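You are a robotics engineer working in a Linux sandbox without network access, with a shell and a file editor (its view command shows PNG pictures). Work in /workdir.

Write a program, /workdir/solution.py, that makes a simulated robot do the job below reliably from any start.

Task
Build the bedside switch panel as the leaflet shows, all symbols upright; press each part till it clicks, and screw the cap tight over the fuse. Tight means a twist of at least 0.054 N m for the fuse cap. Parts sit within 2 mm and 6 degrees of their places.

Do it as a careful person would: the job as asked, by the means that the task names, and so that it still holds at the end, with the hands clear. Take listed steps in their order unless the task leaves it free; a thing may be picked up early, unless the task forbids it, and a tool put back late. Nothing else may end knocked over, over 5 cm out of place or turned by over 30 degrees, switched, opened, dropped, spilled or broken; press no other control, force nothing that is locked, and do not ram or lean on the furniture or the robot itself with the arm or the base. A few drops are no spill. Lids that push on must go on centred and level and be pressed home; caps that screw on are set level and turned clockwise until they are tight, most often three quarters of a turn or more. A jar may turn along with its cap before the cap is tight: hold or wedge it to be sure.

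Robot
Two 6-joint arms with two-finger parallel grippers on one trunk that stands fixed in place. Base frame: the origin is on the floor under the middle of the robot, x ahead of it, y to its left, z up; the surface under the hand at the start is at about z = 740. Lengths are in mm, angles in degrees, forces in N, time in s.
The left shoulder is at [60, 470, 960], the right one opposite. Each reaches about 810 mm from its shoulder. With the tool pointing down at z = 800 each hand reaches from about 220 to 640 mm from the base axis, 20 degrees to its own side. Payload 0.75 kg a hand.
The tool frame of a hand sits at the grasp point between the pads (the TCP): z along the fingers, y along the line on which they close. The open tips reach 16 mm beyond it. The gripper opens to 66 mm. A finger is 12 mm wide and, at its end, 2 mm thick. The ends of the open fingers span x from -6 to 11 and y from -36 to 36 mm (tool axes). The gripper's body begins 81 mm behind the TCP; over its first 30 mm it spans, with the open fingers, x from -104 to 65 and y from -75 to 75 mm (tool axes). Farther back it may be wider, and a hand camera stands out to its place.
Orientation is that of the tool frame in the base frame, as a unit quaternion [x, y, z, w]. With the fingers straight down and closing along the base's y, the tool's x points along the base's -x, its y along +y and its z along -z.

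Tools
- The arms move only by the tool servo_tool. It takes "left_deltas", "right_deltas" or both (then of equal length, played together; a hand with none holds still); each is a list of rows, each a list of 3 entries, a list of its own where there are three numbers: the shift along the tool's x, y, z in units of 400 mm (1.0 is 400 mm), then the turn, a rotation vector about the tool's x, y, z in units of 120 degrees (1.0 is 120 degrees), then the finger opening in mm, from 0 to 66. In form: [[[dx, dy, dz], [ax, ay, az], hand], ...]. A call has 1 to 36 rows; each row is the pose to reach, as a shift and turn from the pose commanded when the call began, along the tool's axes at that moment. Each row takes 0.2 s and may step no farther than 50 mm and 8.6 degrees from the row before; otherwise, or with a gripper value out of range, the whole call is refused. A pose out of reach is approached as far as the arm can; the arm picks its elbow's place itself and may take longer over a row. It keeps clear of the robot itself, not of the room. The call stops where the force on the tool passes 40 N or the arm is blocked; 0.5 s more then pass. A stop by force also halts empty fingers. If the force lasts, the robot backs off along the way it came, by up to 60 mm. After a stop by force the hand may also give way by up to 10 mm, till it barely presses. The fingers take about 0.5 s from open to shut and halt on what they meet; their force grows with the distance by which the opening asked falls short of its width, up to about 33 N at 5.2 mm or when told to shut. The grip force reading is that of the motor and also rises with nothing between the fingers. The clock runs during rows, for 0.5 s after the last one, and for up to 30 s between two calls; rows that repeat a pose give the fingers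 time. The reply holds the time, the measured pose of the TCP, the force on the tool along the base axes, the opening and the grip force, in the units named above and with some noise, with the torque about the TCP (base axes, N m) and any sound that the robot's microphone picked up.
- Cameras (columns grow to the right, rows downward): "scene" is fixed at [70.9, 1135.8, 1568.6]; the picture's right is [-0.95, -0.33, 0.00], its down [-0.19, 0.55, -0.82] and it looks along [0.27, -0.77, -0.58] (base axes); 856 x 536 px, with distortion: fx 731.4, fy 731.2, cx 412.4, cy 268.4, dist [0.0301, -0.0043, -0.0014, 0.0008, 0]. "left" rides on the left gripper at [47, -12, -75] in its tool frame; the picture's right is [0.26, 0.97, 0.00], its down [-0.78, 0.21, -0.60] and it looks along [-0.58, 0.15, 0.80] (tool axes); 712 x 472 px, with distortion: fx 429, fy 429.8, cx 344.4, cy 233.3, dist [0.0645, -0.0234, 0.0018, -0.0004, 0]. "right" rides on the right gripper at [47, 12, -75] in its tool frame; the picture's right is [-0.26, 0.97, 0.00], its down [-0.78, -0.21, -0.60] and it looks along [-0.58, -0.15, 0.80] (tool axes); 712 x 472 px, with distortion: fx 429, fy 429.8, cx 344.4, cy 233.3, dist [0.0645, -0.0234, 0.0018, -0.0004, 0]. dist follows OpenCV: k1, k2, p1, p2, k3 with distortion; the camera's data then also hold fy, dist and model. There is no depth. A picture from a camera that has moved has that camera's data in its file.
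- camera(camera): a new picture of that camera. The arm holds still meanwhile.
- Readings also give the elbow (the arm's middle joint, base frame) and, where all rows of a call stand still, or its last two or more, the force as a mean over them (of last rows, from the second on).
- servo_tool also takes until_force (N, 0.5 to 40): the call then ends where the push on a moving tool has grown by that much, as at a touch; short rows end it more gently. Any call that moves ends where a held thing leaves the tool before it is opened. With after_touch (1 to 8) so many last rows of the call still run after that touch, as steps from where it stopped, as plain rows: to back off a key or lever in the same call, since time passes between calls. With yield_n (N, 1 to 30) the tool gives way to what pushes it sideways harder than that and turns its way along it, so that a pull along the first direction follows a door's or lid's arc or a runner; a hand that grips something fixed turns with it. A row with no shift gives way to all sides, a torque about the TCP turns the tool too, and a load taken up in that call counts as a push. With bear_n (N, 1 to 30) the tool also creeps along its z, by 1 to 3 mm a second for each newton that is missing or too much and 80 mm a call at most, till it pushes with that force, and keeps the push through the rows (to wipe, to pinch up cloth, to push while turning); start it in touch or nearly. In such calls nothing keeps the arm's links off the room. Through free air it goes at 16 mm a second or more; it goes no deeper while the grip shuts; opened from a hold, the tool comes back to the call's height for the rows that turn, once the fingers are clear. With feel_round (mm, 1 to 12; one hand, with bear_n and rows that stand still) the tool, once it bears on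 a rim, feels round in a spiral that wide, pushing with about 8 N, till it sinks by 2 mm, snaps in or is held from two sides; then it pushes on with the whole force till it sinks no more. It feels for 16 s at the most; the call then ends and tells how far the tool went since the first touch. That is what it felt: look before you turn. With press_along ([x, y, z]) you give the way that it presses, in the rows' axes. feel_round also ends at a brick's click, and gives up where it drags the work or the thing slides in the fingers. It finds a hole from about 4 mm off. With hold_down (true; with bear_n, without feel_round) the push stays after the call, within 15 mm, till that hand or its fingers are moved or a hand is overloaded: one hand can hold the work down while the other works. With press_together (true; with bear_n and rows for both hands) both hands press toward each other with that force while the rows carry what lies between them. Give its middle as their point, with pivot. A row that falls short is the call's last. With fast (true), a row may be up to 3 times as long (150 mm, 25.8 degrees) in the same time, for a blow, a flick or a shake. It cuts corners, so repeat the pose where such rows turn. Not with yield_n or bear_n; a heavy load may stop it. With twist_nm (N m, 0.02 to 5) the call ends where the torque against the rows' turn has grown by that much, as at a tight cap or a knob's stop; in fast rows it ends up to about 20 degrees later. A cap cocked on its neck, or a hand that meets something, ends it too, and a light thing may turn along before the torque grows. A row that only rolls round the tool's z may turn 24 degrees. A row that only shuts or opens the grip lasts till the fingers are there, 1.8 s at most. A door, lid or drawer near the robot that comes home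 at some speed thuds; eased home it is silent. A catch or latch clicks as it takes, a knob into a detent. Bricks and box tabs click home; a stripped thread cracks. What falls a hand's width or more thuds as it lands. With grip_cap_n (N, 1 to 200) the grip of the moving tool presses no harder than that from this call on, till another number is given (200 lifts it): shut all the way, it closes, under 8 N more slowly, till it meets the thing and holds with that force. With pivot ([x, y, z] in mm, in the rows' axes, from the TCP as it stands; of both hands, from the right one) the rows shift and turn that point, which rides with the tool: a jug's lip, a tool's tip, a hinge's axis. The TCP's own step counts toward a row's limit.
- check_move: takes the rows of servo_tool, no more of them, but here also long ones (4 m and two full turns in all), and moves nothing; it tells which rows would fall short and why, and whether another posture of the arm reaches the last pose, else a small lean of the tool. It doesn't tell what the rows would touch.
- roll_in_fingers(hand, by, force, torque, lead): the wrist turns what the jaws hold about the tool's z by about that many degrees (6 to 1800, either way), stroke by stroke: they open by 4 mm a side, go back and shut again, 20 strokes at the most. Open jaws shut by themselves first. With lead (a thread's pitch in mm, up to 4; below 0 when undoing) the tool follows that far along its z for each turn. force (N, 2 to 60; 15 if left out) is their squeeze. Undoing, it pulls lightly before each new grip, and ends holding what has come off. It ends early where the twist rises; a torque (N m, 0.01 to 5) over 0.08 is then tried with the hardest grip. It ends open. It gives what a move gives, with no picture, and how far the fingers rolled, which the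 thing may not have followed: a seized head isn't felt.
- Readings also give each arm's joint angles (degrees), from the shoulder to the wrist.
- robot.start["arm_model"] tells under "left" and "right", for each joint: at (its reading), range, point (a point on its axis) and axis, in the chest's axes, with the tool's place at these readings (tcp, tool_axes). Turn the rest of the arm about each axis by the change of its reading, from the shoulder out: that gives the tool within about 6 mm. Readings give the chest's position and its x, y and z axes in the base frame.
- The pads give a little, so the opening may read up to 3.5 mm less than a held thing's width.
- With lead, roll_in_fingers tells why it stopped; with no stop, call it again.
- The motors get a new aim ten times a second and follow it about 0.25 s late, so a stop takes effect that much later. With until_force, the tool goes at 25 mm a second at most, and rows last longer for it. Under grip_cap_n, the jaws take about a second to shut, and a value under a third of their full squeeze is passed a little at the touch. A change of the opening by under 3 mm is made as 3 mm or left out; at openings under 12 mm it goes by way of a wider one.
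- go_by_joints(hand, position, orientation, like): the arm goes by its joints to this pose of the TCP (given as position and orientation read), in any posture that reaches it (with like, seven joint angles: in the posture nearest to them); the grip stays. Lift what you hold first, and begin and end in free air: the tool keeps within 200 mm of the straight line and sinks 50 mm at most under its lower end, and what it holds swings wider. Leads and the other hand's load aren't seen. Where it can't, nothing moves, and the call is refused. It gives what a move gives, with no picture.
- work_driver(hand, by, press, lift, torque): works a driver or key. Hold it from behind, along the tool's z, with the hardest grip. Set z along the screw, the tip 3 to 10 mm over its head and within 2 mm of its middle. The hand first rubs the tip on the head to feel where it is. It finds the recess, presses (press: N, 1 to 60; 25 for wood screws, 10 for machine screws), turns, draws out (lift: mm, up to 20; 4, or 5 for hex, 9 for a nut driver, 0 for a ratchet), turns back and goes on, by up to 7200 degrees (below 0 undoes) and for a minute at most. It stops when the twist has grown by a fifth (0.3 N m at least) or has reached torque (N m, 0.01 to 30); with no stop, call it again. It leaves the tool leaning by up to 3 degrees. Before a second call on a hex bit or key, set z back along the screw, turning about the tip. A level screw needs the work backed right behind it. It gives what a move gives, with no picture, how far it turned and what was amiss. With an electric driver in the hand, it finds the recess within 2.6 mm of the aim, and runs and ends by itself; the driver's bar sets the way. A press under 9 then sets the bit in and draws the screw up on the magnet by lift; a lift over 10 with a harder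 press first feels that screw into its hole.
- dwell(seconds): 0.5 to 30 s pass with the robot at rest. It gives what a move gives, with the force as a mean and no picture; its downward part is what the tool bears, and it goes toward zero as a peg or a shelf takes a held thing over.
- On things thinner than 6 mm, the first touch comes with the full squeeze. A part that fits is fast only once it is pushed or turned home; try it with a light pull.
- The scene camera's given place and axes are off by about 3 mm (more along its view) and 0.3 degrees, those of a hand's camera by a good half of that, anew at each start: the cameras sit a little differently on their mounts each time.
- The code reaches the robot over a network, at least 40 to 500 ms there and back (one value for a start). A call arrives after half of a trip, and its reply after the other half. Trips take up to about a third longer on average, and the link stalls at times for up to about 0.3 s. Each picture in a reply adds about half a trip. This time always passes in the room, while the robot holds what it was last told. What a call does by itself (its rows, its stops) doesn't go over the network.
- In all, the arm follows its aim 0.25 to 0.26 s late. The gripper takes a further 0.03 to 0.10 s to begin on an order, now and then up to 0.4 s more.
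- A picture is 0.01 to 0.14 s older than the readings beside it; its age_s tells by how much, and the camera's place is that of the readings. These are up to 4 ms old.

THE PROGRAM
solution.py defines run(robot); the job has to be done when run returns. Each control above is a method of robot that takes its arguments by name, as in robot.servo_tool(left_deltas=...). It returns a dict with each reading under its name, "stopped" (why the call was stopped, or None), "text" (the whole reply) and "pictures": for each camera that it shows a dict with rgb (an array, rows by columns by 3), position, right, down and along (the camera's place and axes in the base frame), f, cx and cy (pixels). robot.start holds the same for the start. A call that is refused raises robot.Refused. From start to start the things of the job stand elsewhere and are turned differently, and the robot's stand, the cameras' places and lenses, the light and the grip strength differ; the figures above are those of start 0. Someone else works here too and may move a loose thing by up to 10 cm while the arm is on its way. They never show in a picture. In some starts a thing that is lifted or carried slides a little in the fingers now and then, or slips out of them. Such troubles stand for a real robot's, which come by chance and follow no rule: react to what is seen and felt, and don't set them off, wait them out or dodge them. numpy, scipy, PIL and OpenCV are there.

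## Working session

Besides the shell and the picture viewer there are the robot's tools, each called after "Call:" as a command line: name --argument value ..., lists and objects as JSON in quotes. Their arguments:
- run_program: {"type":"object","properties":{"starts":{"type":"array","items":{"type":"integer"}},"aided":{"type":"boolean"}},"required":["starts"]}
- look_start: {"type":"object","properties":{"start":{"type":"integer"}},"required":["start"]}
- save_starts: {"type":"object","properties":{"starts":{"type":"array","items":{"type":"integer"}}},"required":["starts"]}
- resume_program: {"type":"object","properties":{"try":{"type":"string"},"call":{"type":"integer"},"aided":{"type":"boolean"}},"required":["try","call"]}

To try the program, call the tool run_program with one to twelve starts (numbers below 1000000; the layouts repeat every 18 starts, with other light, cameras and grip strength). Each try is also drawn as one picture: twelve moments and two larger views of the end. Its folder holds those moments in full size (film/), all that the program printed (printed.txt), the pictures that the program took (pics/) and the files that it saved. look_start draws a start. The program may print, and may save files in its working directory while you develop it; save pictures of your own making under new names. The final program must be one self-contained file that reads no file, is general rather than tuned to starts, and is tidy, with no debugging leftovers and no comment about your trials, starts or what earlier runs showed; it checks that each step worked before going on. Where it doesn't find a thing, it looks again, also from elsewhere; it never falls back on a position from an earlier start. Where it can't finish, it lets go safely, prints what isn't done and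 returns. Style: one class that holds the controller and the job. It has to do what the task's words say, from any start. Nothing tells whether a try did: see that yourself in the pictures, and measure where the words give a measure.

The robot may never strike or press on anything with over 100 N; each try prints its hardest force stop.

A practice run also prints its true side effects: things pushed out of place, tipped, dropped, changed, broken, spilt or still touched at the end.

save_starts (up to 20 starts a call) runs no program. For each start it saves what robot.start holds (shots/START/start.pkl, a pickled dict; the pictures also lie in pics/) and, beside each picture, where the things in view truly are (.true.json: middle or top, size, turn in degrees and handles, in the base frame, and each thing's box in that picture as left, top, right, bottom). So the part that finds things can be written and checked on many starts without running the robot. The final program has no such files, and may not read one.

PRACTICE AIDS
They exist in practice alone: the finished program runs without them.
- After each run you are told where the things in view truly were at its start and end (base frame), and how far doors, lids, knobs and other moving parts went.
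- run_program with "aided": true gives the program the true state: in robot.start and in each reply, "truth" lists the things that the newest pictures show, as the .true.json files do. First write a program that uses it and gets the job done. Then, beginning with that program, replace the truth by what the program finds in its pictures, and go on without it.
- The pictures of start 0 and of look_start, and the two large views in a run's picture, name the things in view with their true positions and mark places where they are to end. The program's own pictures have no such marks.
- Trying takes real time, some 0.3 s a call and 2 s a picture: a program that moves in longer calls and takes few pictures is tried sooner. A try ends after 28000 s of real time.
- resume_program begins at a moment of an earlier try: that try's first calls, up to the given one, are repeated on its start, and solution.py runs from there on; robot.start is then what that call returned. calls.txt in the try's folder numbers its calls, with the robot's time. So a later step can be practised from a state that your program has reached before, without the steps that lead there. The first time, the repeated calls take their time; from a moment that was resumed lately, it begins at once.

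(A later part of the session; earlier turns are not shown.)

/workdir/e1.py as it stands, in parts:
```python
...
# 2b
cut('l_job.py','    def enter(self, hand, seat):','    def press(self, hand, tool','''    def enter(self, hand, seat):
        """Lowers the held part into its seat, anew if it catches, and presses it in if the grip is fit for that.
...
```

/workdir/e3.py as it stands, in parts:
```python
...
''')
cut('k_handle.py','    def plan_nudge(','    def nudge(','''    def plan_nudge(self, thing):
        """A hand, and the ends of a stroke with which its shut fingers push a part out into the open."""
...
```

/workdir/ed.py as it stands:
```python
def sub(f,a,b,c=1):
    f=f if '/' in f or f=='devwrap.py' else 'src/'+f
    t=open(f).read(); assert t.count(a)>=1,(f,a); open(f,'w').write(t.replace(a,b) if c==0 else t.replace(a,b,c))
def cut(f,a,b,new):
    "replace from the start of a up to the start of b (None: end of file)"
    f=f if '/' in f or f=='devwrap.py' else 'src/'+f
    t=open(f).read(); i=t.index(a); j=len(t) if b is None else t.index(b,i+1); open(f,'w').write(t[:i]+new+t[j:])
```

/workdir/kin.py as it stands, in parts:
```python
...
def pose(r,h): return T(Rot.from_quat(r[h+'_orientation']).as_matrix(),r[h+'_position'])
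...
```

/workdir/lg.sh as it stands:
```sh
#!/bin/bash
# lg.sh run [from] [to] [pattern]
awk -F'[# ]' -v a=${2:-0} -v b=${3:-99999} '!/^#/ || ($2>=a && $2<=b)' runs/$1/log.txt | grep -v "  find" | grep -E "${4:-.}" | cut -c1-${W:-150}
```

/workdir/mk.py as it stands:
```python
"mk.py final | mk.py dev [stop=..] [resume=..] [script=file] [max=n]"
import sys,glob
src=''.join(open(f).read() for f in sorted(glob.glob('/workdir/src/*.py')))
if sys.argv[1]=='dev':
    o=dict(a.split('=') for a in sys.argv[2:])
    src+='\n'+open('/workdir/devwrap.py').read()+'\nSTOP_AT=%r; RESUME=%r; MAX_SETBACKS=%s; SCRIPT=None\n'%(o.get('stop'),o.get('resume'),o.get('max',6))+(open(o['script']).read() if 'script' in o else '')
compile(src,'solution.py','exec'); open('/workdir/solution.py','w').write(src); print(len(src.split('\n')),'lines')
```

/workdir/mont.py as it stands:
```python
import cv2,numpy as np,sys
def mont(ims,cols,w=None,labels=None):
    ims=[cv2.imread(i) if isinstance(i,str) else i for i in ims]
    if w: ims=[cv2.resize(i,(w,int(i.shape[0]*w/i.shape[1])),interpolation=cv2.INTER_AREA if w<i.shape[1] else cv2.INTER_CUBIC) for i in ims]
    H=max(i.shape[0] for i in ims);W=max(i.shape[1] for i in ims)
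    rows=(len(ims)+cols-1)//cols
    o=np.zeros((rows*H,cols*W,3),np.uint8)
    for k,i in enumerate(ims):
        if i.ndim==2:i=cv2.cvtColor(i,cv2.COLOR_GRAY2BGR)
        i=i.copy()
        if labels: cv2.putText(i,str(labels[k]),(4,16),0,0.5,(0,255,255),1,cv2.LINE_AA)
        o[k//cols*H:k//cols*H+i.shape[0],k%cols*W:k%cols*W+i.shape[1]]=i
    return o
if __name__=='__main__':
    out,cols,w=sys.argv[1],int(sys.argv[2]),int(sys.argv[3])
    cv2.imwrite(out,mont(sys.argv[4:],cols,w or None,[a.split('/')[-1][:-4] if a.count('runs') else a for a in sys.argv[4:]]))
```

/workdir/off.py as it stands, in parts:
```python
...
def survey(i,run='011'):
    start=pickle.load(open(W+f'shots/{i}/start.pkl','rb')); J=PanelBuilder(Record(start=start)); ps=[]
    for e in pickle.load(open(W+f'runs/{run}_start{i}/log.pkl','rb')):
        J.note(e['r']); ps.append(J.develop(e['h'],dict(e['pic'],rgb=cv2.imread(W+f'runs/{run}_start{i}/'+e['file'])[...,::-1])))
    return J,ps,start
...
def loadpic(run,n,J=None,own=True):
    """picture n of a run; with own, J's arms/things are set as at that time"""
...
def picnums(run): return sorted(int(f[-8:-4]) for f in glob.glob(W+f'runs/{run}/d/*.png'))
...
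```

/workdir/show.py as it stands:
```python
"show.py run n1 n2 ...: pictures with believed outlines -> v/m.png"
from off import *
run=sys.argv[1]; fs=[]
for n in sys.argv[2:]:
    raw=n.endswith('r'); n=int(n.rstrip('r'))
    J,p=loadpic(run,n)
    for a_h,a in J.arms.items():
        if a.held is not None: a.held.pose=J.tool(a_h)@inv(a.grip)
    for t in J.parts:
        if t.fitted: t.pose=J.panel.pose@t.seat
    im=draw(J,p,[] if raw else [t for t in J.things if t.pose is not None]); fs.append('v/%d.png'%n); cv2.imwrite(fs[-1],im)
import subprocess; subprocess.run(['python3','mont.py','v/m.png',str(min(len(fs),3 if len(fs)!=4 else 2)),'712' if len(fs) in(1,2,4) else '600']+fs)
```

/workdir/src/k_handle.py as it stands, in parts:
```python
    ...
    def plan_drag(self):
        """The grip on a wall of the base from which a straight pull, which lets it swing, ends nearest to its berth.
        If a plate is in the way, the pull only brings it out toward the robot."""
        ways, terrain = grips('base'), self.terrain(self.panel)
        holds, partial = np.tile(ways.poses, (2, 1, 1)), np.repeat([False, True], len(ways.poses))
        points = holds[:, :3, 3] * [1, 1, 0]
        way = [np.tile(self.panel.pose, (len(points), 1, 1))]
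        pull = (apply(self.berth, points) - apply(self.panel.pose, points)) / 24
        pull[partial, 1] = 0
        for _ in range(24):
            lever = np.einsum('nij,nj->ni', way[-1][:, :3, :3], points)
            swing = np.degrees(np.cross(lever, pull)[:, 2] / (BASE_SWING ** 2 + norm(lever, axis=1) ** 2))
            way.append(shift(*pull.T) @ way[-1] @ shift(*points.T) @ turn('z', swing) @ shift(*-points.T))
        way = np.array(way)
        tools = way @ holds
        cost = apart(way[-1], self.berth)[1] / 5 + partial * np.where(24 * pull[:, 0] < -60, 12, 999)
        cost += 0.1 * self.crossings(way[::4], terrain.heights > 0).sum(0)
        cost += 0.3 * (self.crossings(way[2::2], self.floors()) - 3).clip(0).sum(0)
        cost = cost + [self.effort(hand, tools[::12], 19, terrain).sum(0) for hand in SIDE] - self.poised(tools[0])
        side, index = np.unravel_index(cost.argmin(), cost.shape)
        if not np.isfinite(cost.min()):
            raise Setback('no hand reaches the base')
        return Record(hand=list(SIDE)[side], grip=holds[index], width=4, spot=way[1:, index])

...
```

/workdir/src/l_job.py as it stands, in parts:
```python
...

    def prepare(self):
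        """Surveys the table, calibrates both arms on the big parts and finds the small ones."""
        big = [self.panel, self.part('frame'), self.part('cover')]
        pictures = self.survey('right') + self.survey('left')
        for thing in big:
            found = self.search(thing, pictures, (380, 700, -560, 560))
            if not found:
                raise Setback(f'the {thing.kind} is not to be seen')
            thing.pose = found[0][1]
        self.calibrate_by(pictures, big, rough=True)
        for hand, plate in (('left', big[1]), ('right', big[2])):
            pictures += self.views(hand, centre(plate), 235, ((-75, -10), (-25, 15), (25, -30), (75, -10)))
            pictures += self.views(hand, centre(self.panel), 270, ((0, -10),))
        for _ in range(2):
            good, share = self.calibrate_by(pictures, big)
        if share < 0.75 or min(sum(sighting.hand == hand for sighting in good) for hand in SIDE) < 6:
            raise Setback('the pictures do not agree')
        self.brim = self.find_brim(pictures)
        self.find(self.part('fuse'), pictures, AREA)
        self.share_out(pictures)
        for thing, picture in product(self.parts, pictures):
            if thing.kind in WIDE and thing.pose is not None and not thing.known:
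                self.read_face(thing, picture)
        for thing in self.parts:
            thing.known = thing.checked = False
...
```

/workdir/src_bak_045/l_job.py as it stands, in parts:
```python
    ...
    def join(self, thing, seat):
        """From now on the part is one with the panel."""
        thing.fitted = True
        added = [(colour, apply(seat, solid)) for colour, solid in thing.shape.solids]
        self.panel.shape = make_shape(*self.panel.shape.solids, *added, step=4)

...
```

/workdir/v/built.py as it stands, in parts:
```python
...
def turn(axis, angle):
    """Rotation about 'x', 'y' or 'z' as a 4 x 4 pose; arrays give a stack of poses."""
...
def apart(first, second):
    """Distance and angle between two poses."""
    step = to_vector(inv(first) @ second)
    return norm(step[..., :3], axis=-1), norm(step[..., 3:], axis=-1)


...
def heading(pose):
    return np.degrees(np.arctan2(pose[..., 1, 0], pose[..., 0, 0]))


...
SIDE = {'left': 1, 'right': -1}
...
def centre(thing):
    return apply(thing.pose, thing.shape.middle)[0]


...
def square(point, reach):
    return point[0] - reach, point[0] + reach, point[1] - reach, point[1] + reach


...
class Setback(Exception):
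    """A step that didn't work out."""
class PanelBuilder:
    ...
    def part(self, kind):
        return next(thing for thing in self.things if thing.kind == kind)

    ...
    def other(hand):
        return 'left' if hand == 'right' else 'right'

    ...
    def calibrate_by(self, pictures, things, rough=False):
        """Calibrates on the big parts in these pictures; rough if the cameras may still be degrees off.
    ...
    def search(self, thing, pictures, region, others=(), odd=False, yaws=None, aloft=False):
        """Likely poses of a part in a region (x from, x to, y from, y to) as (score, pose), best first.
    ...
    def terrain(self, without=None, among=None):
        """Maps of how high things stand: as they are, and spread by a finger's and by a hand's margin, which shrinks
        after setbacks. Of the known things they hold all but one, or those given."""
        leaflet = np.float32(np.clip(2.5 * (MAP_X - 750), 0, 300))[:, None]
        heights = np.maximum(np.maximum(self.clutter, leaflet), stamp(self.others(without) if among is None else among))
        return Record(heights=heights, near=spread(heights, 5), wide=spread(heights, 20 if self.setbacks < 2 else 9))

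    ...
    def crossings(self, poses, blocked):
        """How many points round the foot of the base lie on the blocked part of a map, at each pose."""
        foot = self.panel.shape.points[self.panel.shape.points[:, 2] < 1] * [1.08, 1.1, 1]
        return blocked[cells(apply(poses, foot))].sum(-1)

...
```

View /workdir/runs/085_start61/film.png

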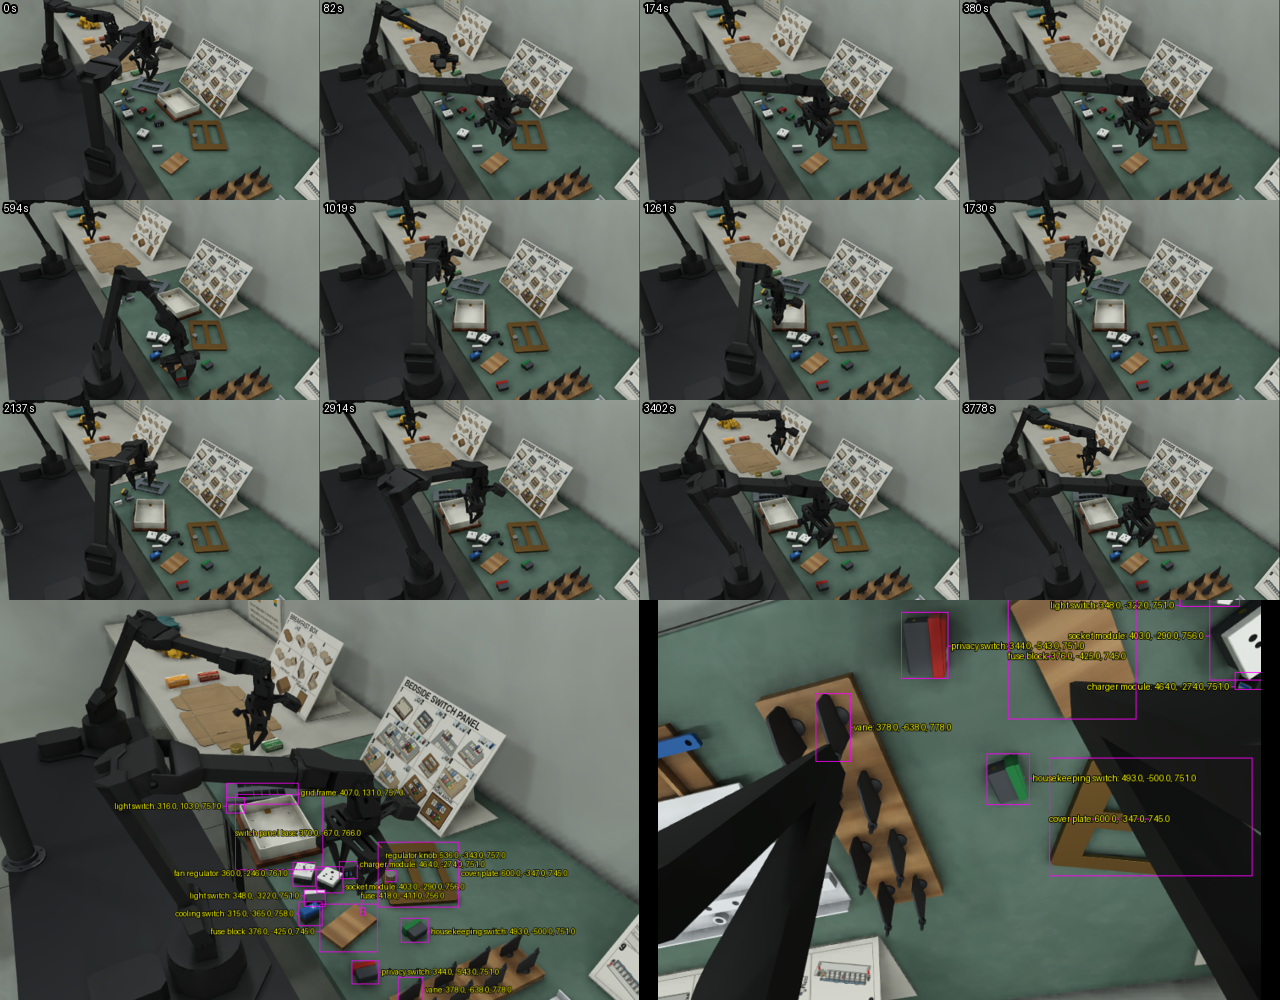

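```bash
cd /workdir && head -14 runs/085_start61/log.txt | cut -c1-200; cat src/g_calibrate.py; python3 - <<'E'
from off import *
print(picnums('085_start61')[:40])
E
```

```text
#0 ==== survey real 0 sim 0
#46 calibrate 11 share 0.85 ['[600.7 -62.4 0.0] y-86.7 t0.0', '[416.0 152.0 0.0] y-140.0 t0.0', '[613.1 -325.1 0.0] y-115.7 t0.0']
#67 calibrate 18 share 0.90 ['[612.9 -77.2 0.0] y-87.8 t0.0', '[416.0 152.0 0.0] y-140.0 t0.0', '[620.3 -340.4 0.0] y-116.8 t0.0']
#67 calibrate 24 share 1.00 ['[612.0 -75.1 0.0] y-87.8 t0.0', '[416.0 152.0 0.0] y-140.0 t0.0', '[619.3 -338.3 0.0] y-116.8 t0.0']
#67   find block True [389.4 -425.1 -0.0] y-71.6 t0.0
#67   find fuse True [431.1 -411.3 4.0] y-71.6 t0.0
#71   find knob True [554.3 -331.1 10.0] y15.4 t0.0
#71   observe knob True 0.76/178 [554.3 -331.1 10.0] y15.4 t0.0 known moved 0.3 1.4 | true knob d=[12.3 0.9 0.5] y-112 t0 z750.0
#75   find cap True [561.6 -215.6 8.8] y151.7 t90.0
#75   observe cap True 0.50/158 [561.6 -215.6 8.8] y151.7 t90.0  moved 0.7 0.4 | true cap d=[11.9 1.9 0.8] y-115 t88 z735.0
#75 ==== base real 300 sim 166
#126   find light False [546.9 376.3 0.0] y89.6 t0.0
#126   observe light False 0.46/302 [546.9 376.3 0.0] y89.6 t0.0  moved 0.0 0.0 | true frame d=[-19.1 191.3 12.4] y130 t0 z740.0
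#131   find light False [285.9 -575.4 -0.0] y178.7 t0.0
    # ------------------------------------------------------------ calibration

    def sight(self, picture, thing, pose):
        """How a big part lies before a camera, if its edges show that well."""
        fit = self.fit(thing, [picture], FREE, pose, reach=7)
        fit = self.fit(thing, [picture], FREE, fit.pose, reach=2.5)
        if fit.share < 0.5 or fit.count < 0.2 * len(thing.shape.points):
            return []
        spread = 4 * inv(fit.stiff + 1e-3 * np.eye(6)) + np.diag([0.3] * 3 + [0.07] * 3) ** 2
        return [Record(hand=picture.hand, q=picture.q, thing=thing, seen=inv(self.camera(picture)) @ fit.pose,
                       weight=inv(np.linalg.cholesky(spread)))]

    def calibrate(self, sightings):
        """Sets the arms' errors and the big parts' places so that the sightings agree. Gives each one's misfit."""
        things = list({id(sighting.thing): sighting.thing for sighting in sightings}.values())
        count = 2 * len(ERROR_SPREAD)

        def misfits(values):
            for arm, errors in zip(self.arms.values(), values[:count].reshape(2, -1)):
                arm.errors = errors * ERROR_SPREAD
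            for thing, (x, y, yaw) in zip(things, values[count:].reshape(-1, 3)):
                thing.pose = shift(x, y, TABLE) @ turn('z', yaw)
            seen = np.array([self.camera(s) @ s.seen for s in sightings])
            held = np.array([s.thing.pose for s in sightings])
            gaps = np.c_[(seen - held)[:, :3, 3], to_vector(seen @ inv(held))[:, 3:]]
            gaps = np.einsum('nij,nj->ni', [s.weight for s in sightings], gaps)
            sizes = norm(gaps, axis=1, keepdims=True) + 1e-6
            return np.r_[(gaps * np.sqrt(np.log1p((sizes / limit) ** 2)) * limit / sizes).ravel(), values[:count]]

        values = np.concatenate([arm.errors / ERROR_SPREAD for arm in self.arms.values()]
                                + [[*thing.pose[:2, 3], heading(thing.pose)] for thing in things])
        for limit in (30, 4):
            values = least_squares(misfits, values, method='lm', ftol=1e-3).x
        return norm(misfits(values)[:-count].reshape(-1, 6), axis=1)

    def calibrate_by(self, pictures, things, rough=False):
        """Calibrates on the big parts in these pictures; rough if the cameras may still be degrees off.
        Gives the sightings that agree and their share."""
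        sightings = []
        for picture, thing in product(pictures, things):
            if len(self.seen_edges(picture, self.camera(picture), thing, thing.pose)) > 0.2 * len(thing.shape.points):
                poses = [thing.pose]
                if rough:
                    yaws = heading(thing.pose) + np.arange(-9, 10, 3)
                    poses = [pose for _, pose in self.search(thing, [picture], square(centre(thing), 50), yaws=yaws)]
                sightings += self.sight(picture, thing, poses[0]) if poses else []
        if not sightings:
            raise Setback('the big parts are not to be seen')
        misfits = self.calibrate(sightings + self.sightings)
        good = [sighting for sighting, misfit in zip(sightings, misfits) if misfit < 4]
        return good, len(good) / len(sightings)

    def keep(self, sightings):
        """Keeps sightings for later calibrations, each tied to its part as that lies now."""
        places = {id(sighting.thing): Record(pose=sighting.thing.pose) for sighting in sightings}
        for sighting in sightings:
            sighting.thing = places[id(sighting.thing)]
        self.sightings += sightings

[3, 5, 7, 9, 11, 13, 15, 17, 19, 21, 23, 26, 28, 30, 32, 34, 36, 38, 40, 42, 44, 46, 48, 50, 52, 54, 56, 59, 61, 63, 65, 67, 69, 71, 73, 75, 78, 80, 82, 84]
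```

```bash
cd /workdir && cat > an56.py <<'E'
from off import *
run=sys.argv[1]; ns=[n for n in picnums(run) if n<=46]
J,p=loadpic(run,ns[0]); J.brim=np.inf; ps=[p]+[loadpic(run,n,J,False)[1] for n in ns[1:]]
for t in (J.panel,J.part('frame'),J.part('cover')):
    print(t.kind,[(round(float(s),2),q[:2,3].round().tolist(),round(heading(q))) for s,q in J.search(t,ps,(380,700,-560,560))][:5])
E
python3 an56.py 085_start61; python3 show.py 085_start61 26r 28r 30r 32r 34r 36r
```

```text
base [(0.48, [588.0, -100.0], -88)]
frame [(0.51, [416.0, 152.0], -140), (0.49, [540.0, 204.0], 136)]
cover [(0.66, [588.0, -356.0], -120)]
```

View /workdir/v/m.png

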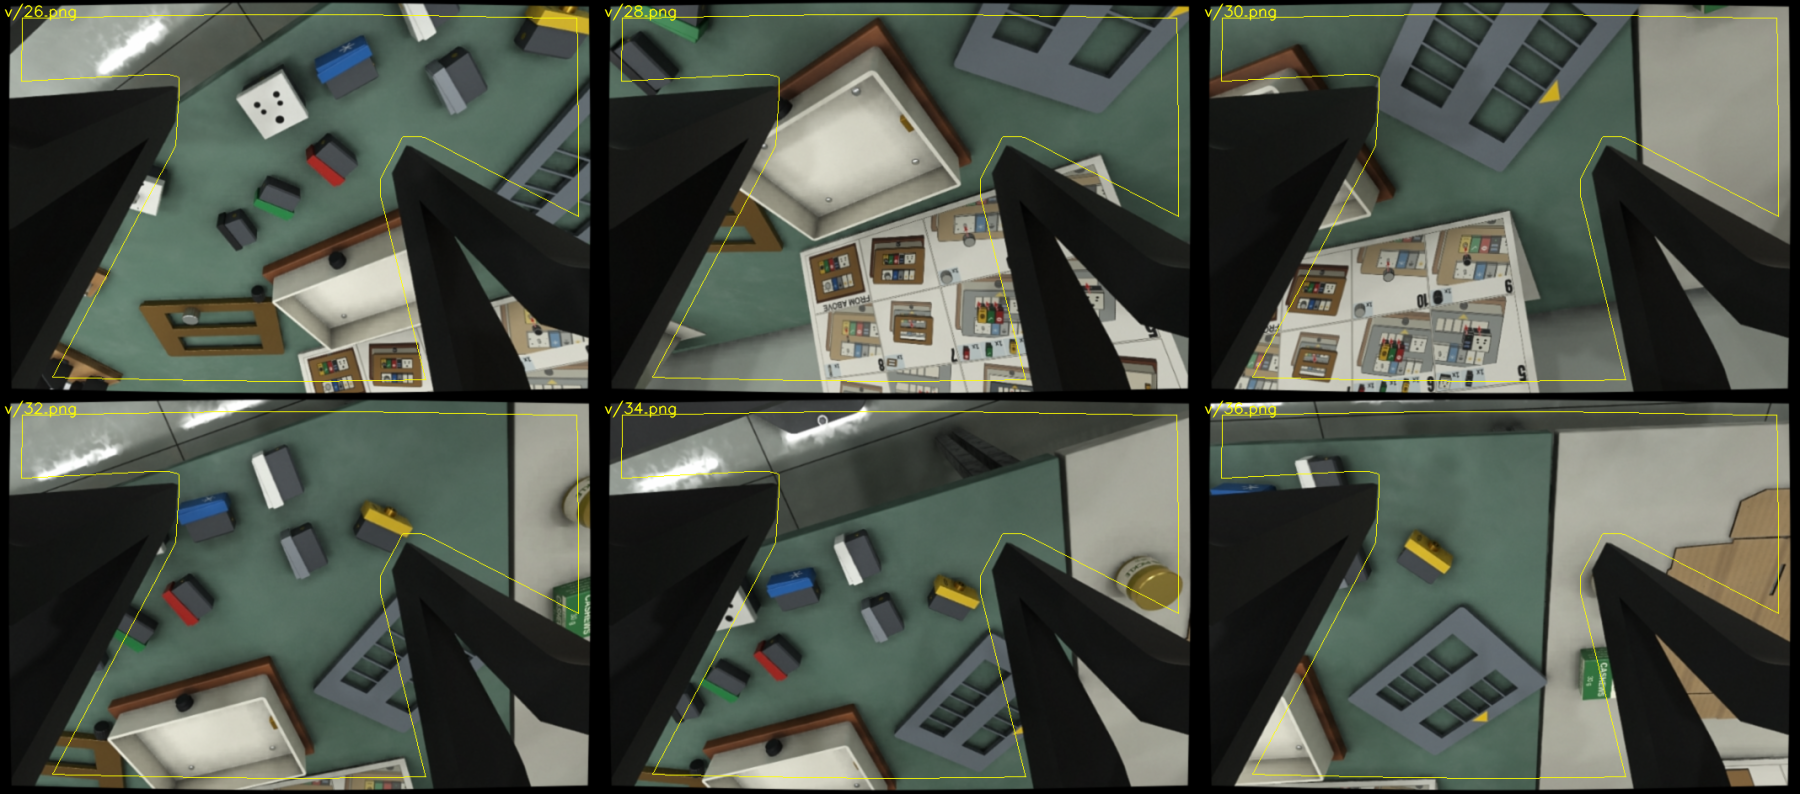

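```bash
cd /workdir && W=200 ./lg.sh 085_start61 1030 1150 | head -50; ls runs/085_start61 | grep -v ck_; grep -rl "on the floor" runs/08[01]*/*.txt runs/08[01]*/*.json 2>/dev/null | head
```

```text
#1036   observe base True 0.89/554 [433.2 -94.2 0.0] y-117.7 t0.0  moved 0.9 0.4 | true base d=[10.7 1.1 0.0] y-118 t0 z740.0
#1036 !! SETBACK <run_path>.Setback: it does not come to its place
#1036 berth [395.0 -60.0 0.0] y-90.0 t0.0
#1036   drag left [-82.9 -72.0 53.2] -> [379.6 -71.2 -0.0] y-100.0 t0.0
#1041   strays False
#1041 ==== take base real 2387 sim 2178
#1041   drag left [-82.9 -72.0 53.2] -> [379.6 -71.2 -0.0] y-100.0 t0.0
#1043   observe base True 0.87/83 [433.5 -94.1 0.0] y-117.8 t0.0  moved 0.3 0.0 | true base d=[11.1 1.2 0.0] y-118 t0 z740.0
#1057   observe base True 0.80/520 [381.2 -66.3 -0.0] y-96.4 t0.0  moved 5.2 3.6 | true base d=[10.7 0.7 -0.0] y-97 t0 z740.0
#1057 berth [440.0 -60.0 0.0] y-90.0 t0.0
#1074 calibrate 6 share 1.00 ['[381.9 -66.1 0.0] y-96.4 t0.0']
#1074 ==== frame real 2446 sim 2243
#1074   plan frame left lean 24 q [31.0 47.0 79.0 26.0 68.0 -121.0] -> None 0.0s
#1077   observe frame False 0.14/378 [416.0 152.0 0.0] y-140.0 t0.0  moved 0.0 0.0 | true holder d=[27.0 -29.0 -5.5] y-41 t86 z739.0
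#1133   observe frame True 0.82/1026 [577.5 186.3 0.0] y130.8 t0.0  moved 0.4 0.0 | true frame d=[11.5 1.3 0.5] y130 t0 z740.0
#1133   plan frame left lean 12 q [27.0 53.0 64.0 7.0 55.0 -24.0] -> [415.0 160.0 0.0] y160.0 t0.0 0.3s
#1135   observe frame True 0.91/388 [576.9 186.3 0.0] y130.7 t0.0  moved 0.5 0.1 | true frame d=[10.9 1.3 0.5] y130 t0 z740.0
#1143   hold frame w 28.4 0.78/224 [-1.5 -1.3 0.5 -0.2 -0.3 -0.2] | true frame d=[11.6 1.4 1.2] y159 t1 z759.0
#1144     heard: thud
#1145     slide push 0.0 miss [4.5 -4.9 12.2] F [-2.3 3.1 19.8] w 28.4
#1147 ==== take frame real 2569 sim 2369
#1147   plan frame left lean 12 q [39.0 51.0 68.0 5.0 76.0 19.0] -> None 0.0s
#1149   observe frame False 0.12/356 [419.2 155.4 0.0] y160.0 t0.0  moved 0.0 0.0 | true frame d=[-2.8 22.4 -62.5] y157 t26 z751.0
calls.txt
cov.pkl
d
film
film.png
log.txt
pics
printed.txt
solution.py
```

```bash
cd /workdir && python3 - <<'E'
from ed import *
sub('l_job.py',"""        for thing in big:
            found = self.search(thing, pictures, (380, 700, -560, 560))
            if not found:
                raise Setback(f'the {thing.kind} is not to be seen')
            thing.pose = found[0][1]
        self.calibrate_by(pictures, big, rough=True)
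""","""        for _ in range(2):  # colours mislead far less once the cameras roughly agree
            for thing in big:
                found = self.search(thing, pictures, (380, 700, -560, 560))
                if not found:
                    raise Setback(f'the {thing.kind} is not to be seen')
                thing.pose = found[0][1]
            self.calibrate_by(pictures, big, rough=True)
""")
sub('l_job.py',"""        if share < 0.75 or min(sum(sighting.hand == hand for sighting in good) for hand in SIDE) < 6:
""","""        if share < 0.75 or min(sum(sighting.hand == hand for sighting in good) for hand in SIDE) < 6 \\
                or min(sum(sighting.thing is thing for sighting in good) for thing in big) < 2:
""")
E
cat > an56.py <<'E'
from off import *
import re
for run in sys.argv[1:]:
    ns=[n for n in picnums(run) if n<=46]
    J,p=loadpic(run,ns[0]); J.brim=np.inf; J.sightings=[]; ps=[p]+[loadpic(run,n,J,False)[1] for n in ns[1:]]
    big=(J.panel,J.part('frame'),J.part('cover')); out=run[-7:]; t0=time.time()
    for k in range(2):
        out+=' |'
        for t in big:
            F=J.search(t,ps,(380,700,-560,560)); t.pose=F[0][1]
            flip=J.search(t,ps,square(centre(t),20),yaws=heading(t.pose)+180+np.arange(-8,9,4)) if t.kind!='cover' else []
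            out+=' %.2f/%.2f'%(F[0][0],F[1][0] if len(F)>1 else 0)+('/%.2f'%(flip[0][0] if flip else 0))*(t.kind!='cover')
        good,share=J.calibrate_by(ps,big,True); out+=' %s %.2f'%(''.join(str(min(9,sum(s.thing is t for s in good))) for t in big),share)
    print(out,'%.0fs'%(time.time()-t0),flush=True)
E
(python3 an56.py 085_start61 085_start59 085_start60 085_start62 084_start55 084_start56 > v/a.txt &  python3 an56.py 084_start57 084_start58 078_start49 078_start52 078_start53 078_start54 > v/b.txt; wait); cat v/a.txt v/b.txt
```

```text
start61 | 0.48/0.00/0.33 0.51/0.49/0.00 0.66/0.00 605 0.85 | 0.58/0.00/0.36 0.68/0.56/0.36 0.74/0.00 896 0.96 27s
start59 | 0.46/0.00/0.00 0.55/0.00/0.00 0.65/0.00 976 1.00 | 0.68/0.38/0.39 0.88/0.57/0.39 0.84/0.00 976 1.00 27s
start60 | 0.60/0.35/0.36 0.71/0.37/0.35 0.68/0.00 966 1.00 | 0.67/0.38/0.38 0.89/0.42/0.39 0.86/0.00 966 1.00 25s
start62 | 0.50/0.00/0.33 0.68/0.36/0.34 0.64/0.00 888 0.96 | 0.67/0.00/0.39 0.87/0.43/0.39 0.86/0.00 988 1.00 29s
start55 | 0.53/0.00/0.33 0.56/0.45/0.00 0.64/0.00 759 0.88 | 0.70/0.36/0.39 0.85/0.44/0.39 0.84/0.00 869 0.96 28s
start56 | 0.46/0.00/0.35 0.50/0.00/0.00 0.67/0.00 876 0.91 | 0.70/0.37/0.40 0.86/0.00/0.38 0.84/0.00 996 1.00 26s
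start57 | 0.48/0.00/0.34 0.62/0.41/0.33 0.72/0.00 977 0.96 | 0.69/0.38/0.39 0.89/0.40/0.38 0.84/0.00 977 0.96 28s
start58 | 0.48/0.00/0.00 0.60/0.00/0.00 0.66/0.48 956 1.00 | 0.66/0.35/0.38 0.84/0.00/0.38 0.84/0.00 956 1.00 26s
start49 | 0.58/0.35/0.35 0.52/0.45/0.00 0.66/0.00 665 0.85 | 0.67/0.38/0.38 0.85/0.45/0.37 0.85/0.00 677 0.91 27s
start52 | 0.56/0.00/0.35 0.72/0.52/0.35 0.67/0.00 856 1.00 | 0.72/0.00/0.41 0.84/0.57/0.38 0.83/0.00 857 1.00 24s
start53 | 0.62/0.00/0.38 0.60/0.45/0.00 0.60/0.46 679 0.92 | 0.73/0.00/0.42 0.89/0.42/0.39 0.83/0.00 889 1.00 28s
start54 | 0.66/0.40/0.39 0.58/0.40/0.33 0.73/0.00 988 1.00 | 0.72/0.41/0.41 0.86/0.40/0.38 0.85/0.00 879 0.96 26s
```

```bash
cd /workdir && python3 - <<'E'
from ed import *
cut('l_job.py','    def prepare(self):',"        for hand, plate in (('left', big[1])",'''    def find_big(self, big, pictures):
        """Finds the big parts by their colours and calibrates roughly on them, by turns, since each helps the other.
        A place at which no edges bear a part out is passed over in the next turn."""
        refuted = []
        for _ in range(3):
            for thing in big:
                thing.pose = next((pose for _, pose in self.search(thing, pictures, (380, 700, -560, 560))
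                                   if all(apart(pose, other)[0] > 40 for other in refuted)), None)
            found = [thing for thing in big if thing.pose is not None]
            good, _ = self.calibrate_by(pictures, found, rough=True)
            refuted = [thing.pose for thing in found if not any(sighting.thing is thing for sighting in good)]
        if refuted or len(found) < len(big):
            raise Setback('the big parts are not all to be seen')

    def prepare(self):
        """Surveys the table, calibrates both arms on the big parts and finds the small ones."""
        big, skew = [self.panel, self.part('frame'), self.part('cover')], (0, 25, -25)[self.setbacks]
        pictures = self.survey('right', skew) + self.survey('left', skew)
        self.find_big(big, pictures)
''')
E
sed -n '/def find_big/,/def attempt/p' src/l_job.py; cat > an56.py <<'E'
from off import *
for run in sys.argv[1:]:
    ns=[n for n in picnums(run) if n<=46]
    J,p=loadpic(run,ns[0]); J.brim=np.inf; J.sightings=[]; ps=[p]+[loadpic(run,n,J,False)[1] for n in ns[1:]]
    big=(J.panel,J.part('frame'),J.part('cover')); t0=time.time(); J.find_big(big,ps)
    print(run,[(t.pose[:2,3].round().tolist(),round(heading(t.pose))) for t in big],'%.0fs'%(time.time()-t0),flush=True)
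E
python3 an56.py 085_start61 085_start59
```

```text
    def find_big(self, big, pictures):
        """Finds the big parts by their colours and calibrates roughly on them, by turns, since each helps the other.
        A place at which no edges bear a part out is passed over in the next turn."""
        refuted = []
        for _ in range(3):
            for thing in big:
                thing.pose = next((pose for _, pose in self.search(thing, pictures, (380, 700, -560, 560))
                                   if all(apart(pose, other)[0] > 40 for other in refuted)), None)
            found = [thing for thing in big if thing.pose is not None]
            good, _ = self.calibrate_by(pictures, found, rough=True)
            refuted = [thing.pose for thing in found if not any(sighting.thing is thing for sighting in good)]
        if refuted or len(found) < len(big):
            raise Setback('the big parts are not all to be seen')

    def prepare(self):
        """Surveys the table, calibrates both arms on the big parts and finds the small ones."""
        big, skew = [self.panel, self.part('frame'), self.part('cover')], (0, 25, -25)[self.setbacks]
        pictures = self.survey('right', skew) + self.survey('left', skew)
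        self.find_big(big, pictures)
        for hand, plate in (('left', big[1]), ('right', big[2])):
            pictures += self.views(hand, centre(plate), 235, ((-75, -10), (-25, 15), (25, -30), (75, -10)))
            pictures += self.views(hand, centre(self.panel), 270, ((0, -10),))
        for _ in range(2):
            good, share = self.calibrate_by(pictures, big)
        if share < 0.75 or min(sum(sighting.hand == hand for sighting in good) for hand in SIDE) < 6 \
                or min(sum(sighting.thing is thing for sighting in good) for thing in big) < 2:
            raise Setback('the pictures do not agree')
        self.brim = self.find_brim(pictures)
        self.find(self.part('fuse'), pictures, AREA)
        self.share_out(pictures)
        for thing, picture in product(self.parts, pictures):
            if thing.kind in WIDE and thing.pose is not None and not thing.known:
                self.read_face(thing, picture)
        for thing in self.parts:
            thing.known = thing.checked = False
        for thing in big:
            thing.checked = True
        self.carve(pictures)
        for kind in ('knob', 'cap'):
            self.track_down(self.part(kind), pictures, AREA)
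        self.carve(pictures)
        self.keep(good)

    def attempt(self, what, step, *arguments, tries=10):
085_start61 [([612.0, -75.0], -88), ([577.0, 186.0], 131), ([619.0, -339.0], -117)] 36s
085_start59 [([575.0, 14.0], -82), ([575.0, 269.0], -90), ([561.0, -290.0], -99)] 35s
```

```bash
cd /workdir && python3 - <<'E'
from ed import *
sub('k_handle.py',"""        cost += 0.1 * self.crossings(way[::4], terrain.heights > 0).sum(0)
""","""        cost += 15 * (apart(way[-1], way[0])[0] < 0.15 * apart(self.berth, self.panel.pose)[0])  # it gains nothing
        cost += 0.1 * self.crossings(way[::4], terrain.heights > 0).sum(0)
""")
E
awk 'length>120' src/*.py; W=200 ./lg.sh 085_start62 200 260 'observe|drag|berth|strays|====' ; W=200 ./lg.sh 085_start60 886 924 'observe|plan|===='
```

```text
#200   observe charger True 0.83/104 [321.6 -77.2 9.5] y135.7 t86.0  moved 0.4 0.0 | true charger d=[3.6 4.1 -0.5] y135 t86 z739.0
#210   drag left [21.1 -72.0 53.2] -> [380.1 29.8 -0.0] y-88.1 t0.0
#215   strays False
#215 ==== take base real 553 sim 408
#215   drag left [21.1 -72.0 53.2] -> [380.1 29.8 -0.0] y-88.1 t0.0
#217   observe base False 0.07/168 [462.4 50.9 0.0] y-86.0 t0.0  moved 0.0 0.0 | true base d=[-68.1 -30.2 0.0] y-87 t0 z740.0
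#223   observe base False 0.16/1235 [462.4 50.9 0.0] y-86.0 t0.0  moved 0.0 0.0 | true base d=[-84.1 -38.2 0.0] y-87 t0 z740.0
#227   observe base True 0.92/506 [548.8 95.5 -0.0] y-86.8 t0.0  moved 0.1 0.0 | true base d=[2.3 6.5 -0.0] y-87 t0 z740.0
#227   drag left [21.1 -72.0 53.2] -> [379.2 32.2 -0.0] y-86.2 t0.0
#229   observe base True 0.87/154 [548.9 95.3 -0.0] y-86.8 t0.0  moved 0.2 0.0 | true base d=[2.4 6.3 -0.0] y-87 t0 z740.0
#242   observe base True 0.89/432 [371.2 32.5 -0.0] y-86.6 t0.0  moved 8.0 0.4 | true base d=[2.7 4.5 -0.0] y-87 t0 z740.0
#242 berth [410.0 45.0 0.0] y-90.0 t0.0
#259 ==== frame real 645 sim 499
#886 ==== knob real 1739 sim 1399
#886   plan knob right lean 49 q [45.0 41.0 106.0 -86.0 44.0 132.0] -> [490.0 -260.0 0.0] y-100.0 t0.0 6.2s
#888   observe knob False 0.37/90 [510.8 -248.0 11.7] y-20.0 t90.0 known moved 0.0 0.0 | true knob d=[-0.3 0.6 0.7] y-126 t83 z735.0
#898   observe knob True 0.60/185 [501.4 -241.9 11.7] y158.5 t90.0  moved 0.2 0.6 | true knob d=[4.4 1.3 0.7] y-126 t83 z735.0
#898   plan knob right lean 0 q [27.0 44.0 80.0 -2.0 57.0 -45.0] -> [491.3 -252.6 11.7] y80.0 t90.0 5.4s
#900   observe knob True 0.63/93 [502.7 -240.2 11.7] y156.9 t90.0  moved 2.2 1.6 | true knob d=[5.6 2.9 0.7] y-126 t83 z735.0
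#906   observe knob True 0.53/277 [514.9 -247.6 11.7] y-20.8 t90.0 known moved 14.3 180.0 | true knob d=[3.9 1.1 0.7] y-126 t83 z735.0
#906   plan knob right lean 49 q [44.0 42.0 104.0 -85.0 44.0 131.0] -> [490.0 -260.0 0.0] y-100.0 t0.0 5.2s
#908   observe knob False 0.31/90 [514.9 -247.6 11.7] y-20.8 t90.0 known moved 0.0 0.0 | true knob d=[3.9 1.1 0.7] y-126 t83 z735.0
#918 ==== take knob real 1819 sim 1473
#918   plan knob right lean 12 q [22.0 38.0 94.0 13.0 43.0 108.0] -> None 0.2s
#920   observe knob True 0.64/88 [491.3 -261.4 -0.0] y-107.4 t0.0 known moved 1.6 7.4 | true knob d=[4.3 1.6 0.5] y100 t0 z740.0
#920   plan knob right lean 12 q [22.0 38.0 95.0 13.0 42.0 110.0] -> None 0.1s
#924 ==== insert knob real 1825 sim 1480
```

```bash
cd /workdir && cp -r src src_bak_085 && python3 mk.py dev max=10
```

```text
2310 lines
```

Call:
run_program --starts '[61,63,64,65]' --aided true

```text
start 61: the program ran to its end; ended at 1636 s after 911 calls; force stops 0; side effects: none; picture: runs/086_start61/film.png
truly, at the start (base frame, mm): switch panel base middle [600.0, -76.0, 766.0], turned -88.0 degrees; fuse middle [418.0, -411.0, 756.0], turned -72.0 degrees; grid frame middle [566.0, 185.0, 745.0], turned 130.0 degrees; light switch middle [317.0, 103.0, 751.0], turned 95.0 degrees; light switch middle [348.0, -322.0, 751.0], turned -111.0 degrees; lamp switch middle [390.0, 104.0, 751.0], turned 98.0 degrees; cooling switch middle [332.0, 31.0, 751.0], turned 0.0 degrees; fan regulator middle [329.0, -209.0, 761.0], turned 126.0 degrees; socket module middle [323.0, -36.0, 755.0], turned -92.0 degrees; charger module middle [437.0, -164.0, 751.0], turned 83.0 degrees; privacy switch middle [407.0, -24.0, 751.0], turned 106.0 degrees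; housekeeping switch middle [421.0, -97.0, 751.0], turned 121.0 degrees; fuse holder middle [389.0, 181.0, 751.0], turned -41.0 degrees; fuse cap middle [558.0, -222.0, 748.0], turned -115.0 degrees; cover plate middle [606.0, -339.0, 745.0], turned -117.0 degrees; regulator knob middle [542.0, -332.0, 757.0], turned -112.0 degrees
truly, at the end (base frame, mm): switch panel base middle [370.0, -41.0, 766.0], turned -87.0 degrees; fuse middle [338.0, -100.0, 811.0], turned -3.0 degrees; grid frame middle [370.0, -41.0, 793.0], turned -87.0 degrees; light switch middle [403.0, -6.0, 795.0], turned -87.0 degrees; light switch middle [402.0, 17.0, 795.0], turned -87.0 degrees; lamp switch middle [405.0, -28.0, 795.0], turned -87.0 degrees; cooling switch middle [406.0, -51.0, 795.0], turned -87.0 degrees; fan regulator middle [408.0, -85.0, 798.0], turned -87.0 degrees; socket module middle [333.0, 2.0, 793.0], turned -87.0 degrees; charger module middle [335.0, -32.0, 793.0], turned -87.0 degrees; privacy switch middle [336.0, -55.0, 795.0], turned -87.0 degrees; housekeeping switch middle [337.0, -77.0, 795.0], turned -88.0 degrees; fuse holder middle [338.0, -100.0, 795.0], turned -87.0 degrees; fuse cap middle [338.0, -100.0, 818.0], turned -99.0 degrees; cover plate middle [370.0, -41.0, 799.0], turned -87.0 degrees; regulator knob middle [408.0, -85.0, 816.0], turned -135.0 degrees
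The panel is built.

start 63: the program ran to its end; ended at 1483 s after 892 calls; force stops 0; side effects: none; picture: runs/086_start63/film.png
truly, at the start (base frame, mm): switch panel base middle [601.0, 118.0, 766.0], turned -84.0 degrees; fuse middle [432.0, -238.0, 756.0], turned -92.0 degrees; grid frame middle [613.0, 367.0, 745.0], turned 84.0 degrees; light switch middle [436.0, 296.0, 751.0], turned 26.0 degrees; light switch middle [347.0, 8.0, 751.0], turned -107.0 degrees; lamp switch middle [474.0, 376.0, 751.0], turned 86.0 degrees; cooling switch middle [464.0, -100.0, 751.0], turned -17.0 degrees; fan regulator middle [445.0, 32.0, 761.0], turned -90.0 degrees; socket module middle [320.0, 404.0, 755.0], turned -20.0 degrees; charger module middle [457.0, 116.0, 751.0], turned -97.0 degrees; privacy switch middle [401.0, 428.0, 751.0], turned 49.0 degrees; housekeeping switch middle [422.0, 210.0, 751.0], turned -96.0 degrees; fuse holder middle [375.0, -77.0, 751.0], turned 171.0 degrees; fuse cap middle [528.0, -35.0, 749.0], turned -179.0 degrees; cover plate middle [609.0, -174.0, 745.0], turned -76.0 degrees; regulator knob middle [370.0, -169.0, 747.0], turned 106.0 degrees
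truly, at the end (base frame, mm): switch panel base middle [365.0, 17.0, 766.0], turned -89.0 degrees; grid frame middle [365.0, 17.0, 793.0], turned -89.0 degrees; light switch middle [399.0, 73.0, 795.0], turned -89.0 degrees; light switch middle [399.0, 51.0, 795.0], turned -89.0 degrees; lamp switch middle [400.0, 28.0, 795.0], turned -89.0 degrees; cooling switch middle [400.0, 6.0, 795.0], turned -90.0 degrees; fan regulator middle [401.0, -28.0, 798.0], turned -89.0 degrees; socket module middle [329.0, 61.0, 793.0], turned -89.0 degrees; charger module middle [330.0, 27.0, 793.0], turned -89.0 degrees; privacy switch middle [330.0, 5.0, 795.0], turned -89.0 degrees; housekeeping switch middle [330.0, -18.0, 795.0], turned -89.0 degrees; fuse holder middle [331.0, -40.0, 795.0], turned -89.0 degrees; fuse cap middle [331.0, -40.0, 818.0], turned -165.0 degrees; cover plate middle [365.0, 17.0, 799.0], turned -89.0 degrees; regulator knob middle [401.0, -28.0, 816.0], turned 67.0 degrees; pickle pot middle [424.0, 567.0, 759.0], turned -90.0 degrees
The panel is built.

start 64: the program ran to its end; ended at 1870 s after 1011 calls; force stops 0; side effects: none; picture: runs/086_start64/film.png
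truly, at the start (base frame, mm): switch panel base middle [526.0, 156.0, 766.0], turned -92.0 degrees; fuse middle [352.0, -134.0, 756.0], turned -86.0 degrees; grid frame middle [496.0, 383.0, 745.0], turned -88.0 degrees; light switch middle [380.0, 134.0, 751.0], turned 153.0 degrees; light switch middle [370.0, -22.0, 757.0], turned -76.0 degrees; lamp switch middle [332.0, 425.0, 751.0], turned 168.0 degrees; cooling switch middle [351.0, 211.0, 751.0], turned 138.0 degrees; fan regulator middle [359.0, 42.0, 761.0], turned 173.0 degrees; socket module middle [507.0, 531.0, 755.0], turned -2.0 degrees; charger module middle [339.0, -216.0, 751.0], turned -159.0 degrees; privacy switch middle [290.0, 509.0, 751.0], turned 48.0 degrees; housekeeping switch middle [286.0, 72.0, 751.0], turned 96.0 degrees; fuse holder middle [278.0, -53.0, 751.0], turned 166.0 degrees; fuse cap middle [369.0, -71.0, 749.0], turned 9.0 degrees; cover plate middle [515.0, -134.0, 745.0], turned -82.0 degrees; regulator knob middle [608.0, -135.0, 751.0], turned 82.0 degrees
truly, at the end (base frame, mm): switch panel base middle [338.0, 84.0, 766.0], turned -93.0 degrees; fuse middle [300.0, 30.0, 811.0], turned -102.0 degrees; grid frame middle [338.0, 84.0, 793.0], turned -93.0 degrees; light switch middle [375.0, 115.0, 795.0], turned -93.0 degrees; light switch middle [376.0, 138.0, 795.0], turned -93.0 degrees; lamp switch middle [374.0, 93.0, 795.0], turned -93.0 degrees; cooling switch middle [372.0, 71.0, 795.0], turned -93.0 degrees; fan regulator middle [370.0, 37.0, 798.0], turned -93.0 degrees; socket module middle [306.0, 131.0, 793.0], turned -93.0 degrees; charger module middle [304.0, 97.0, 793.0], turned -93.0 degrees; privacy switch middle [302.0, 75.0, 795.0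], turned -94.0 degrees; housekeeping switch middle [301.0, 52.0, 795.0], turned -93.0 degrees; fuse holder middle [300.0, 30.0, 795.0], turned -93.0 degrees; fuse cap middle [300.0, 30.0, 818.0], turned 98.0 degrees; cover plate middle [338.0, 84.0, 799.0], turned -93.0 degrees; regulator knob middle [370.0, 37.0, 816.0], turned 158.0 degrees
The panel is built.

start 65: the program ran to its end; ended at 1518 s after 956 calls; force stops 0; side effects: none; picture: runs/086_start65/film.png
truly, at the start (base frame, mm): switch panel base middle [491.0, 46.0, 766.0], turned -179.0 degrees; fuse middle [390.0, -258.0, 756.0], turned -90.0 degrees; grid frame middle [593.0, 298.0, 745.0], turned -88.0 degrees; light switch middle [363.0, 410.0, 751.0], turned -63.0 degrees; light switch middle [292.0, -164.0, 751.0], turned 110.0 degrees; lamp switch middle [349.0, 181.0, 751.0], turned 20.0 degrees; cooling switch middle [351.0, -87.0, 751.0], turned -23.0 degrees; fan regulator middle [401.0, -158.0, 761.0], turned 7.0 degrees; socket module middle [342.0, 341.0, 755.0], turned -6.0 degrees; charger module middle [421.0, 217.0, 751.0], turned 120.0 degrees; privacy switch middle [346.0, 259.0, 751.0], turned -37.0 degrees; housekeeping switch middle [418.0, 304.0, 751.0], turned -148.0 degrees; fuse holder middle [300.0, 75.0, 751.0], turned 119.0 degrees; fuse cap middle [340.0, 7.0, 749.0], turned 150.0 degrees; cover plate middle [548.0, -187.0, 745.0], turned 80.0 degrees; regulator knob middle [298.0, -378.0, 747.0], turned 118.0 degrees
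truly, at the end (base frame, mm): switch panel base middle [373.0, 77.0, 766.0], turned -161.0 degrees; grid frame middle [373.0, 77.0, 793.0], turned -161.0 degrees; light switch middle [417.0, 55.0, 795.0], turned -161.0 degrees; light switch middle [438.0, 62.0, 795.0], turned -160.0 degrees; lamp switch middle [396.0, 47.0, 795.0], turned -161.0 degrees; cooling switch middle [374.0, 40.0, 795.0], turned -160.0 degrees; fan regulator middle [342.0, 29.0, 798.0], turned -161.0 degrees; socket module middle [404.0, 124.0, 793.0], turned -161.0 degrees; charger module middle [372.0, 113.0, 793.0], turned -161.0 degrees; privacy switch middle [351.0, 106.0, 795.0], turned -161.0 degrees; housekeeping switch middle [330.0, 98.0, 795.0], turned -160.0 degrees; fuse holder middle [309.0, 91.0, 795.0], turned -161.0 degrees; fuse cap middle [309.0, 91.0, 818.0], turned 11.0 degrees; cover plate middle [373.0, 77.0, 799.0], turned 19.0 degrees; regulator knob middle [342.0, 29.0, 816.0], turned -80.0 degrees; pickle pot middle [374.0, 517.0, 759.0], turned -90.0 degrees
The panel is built.
```

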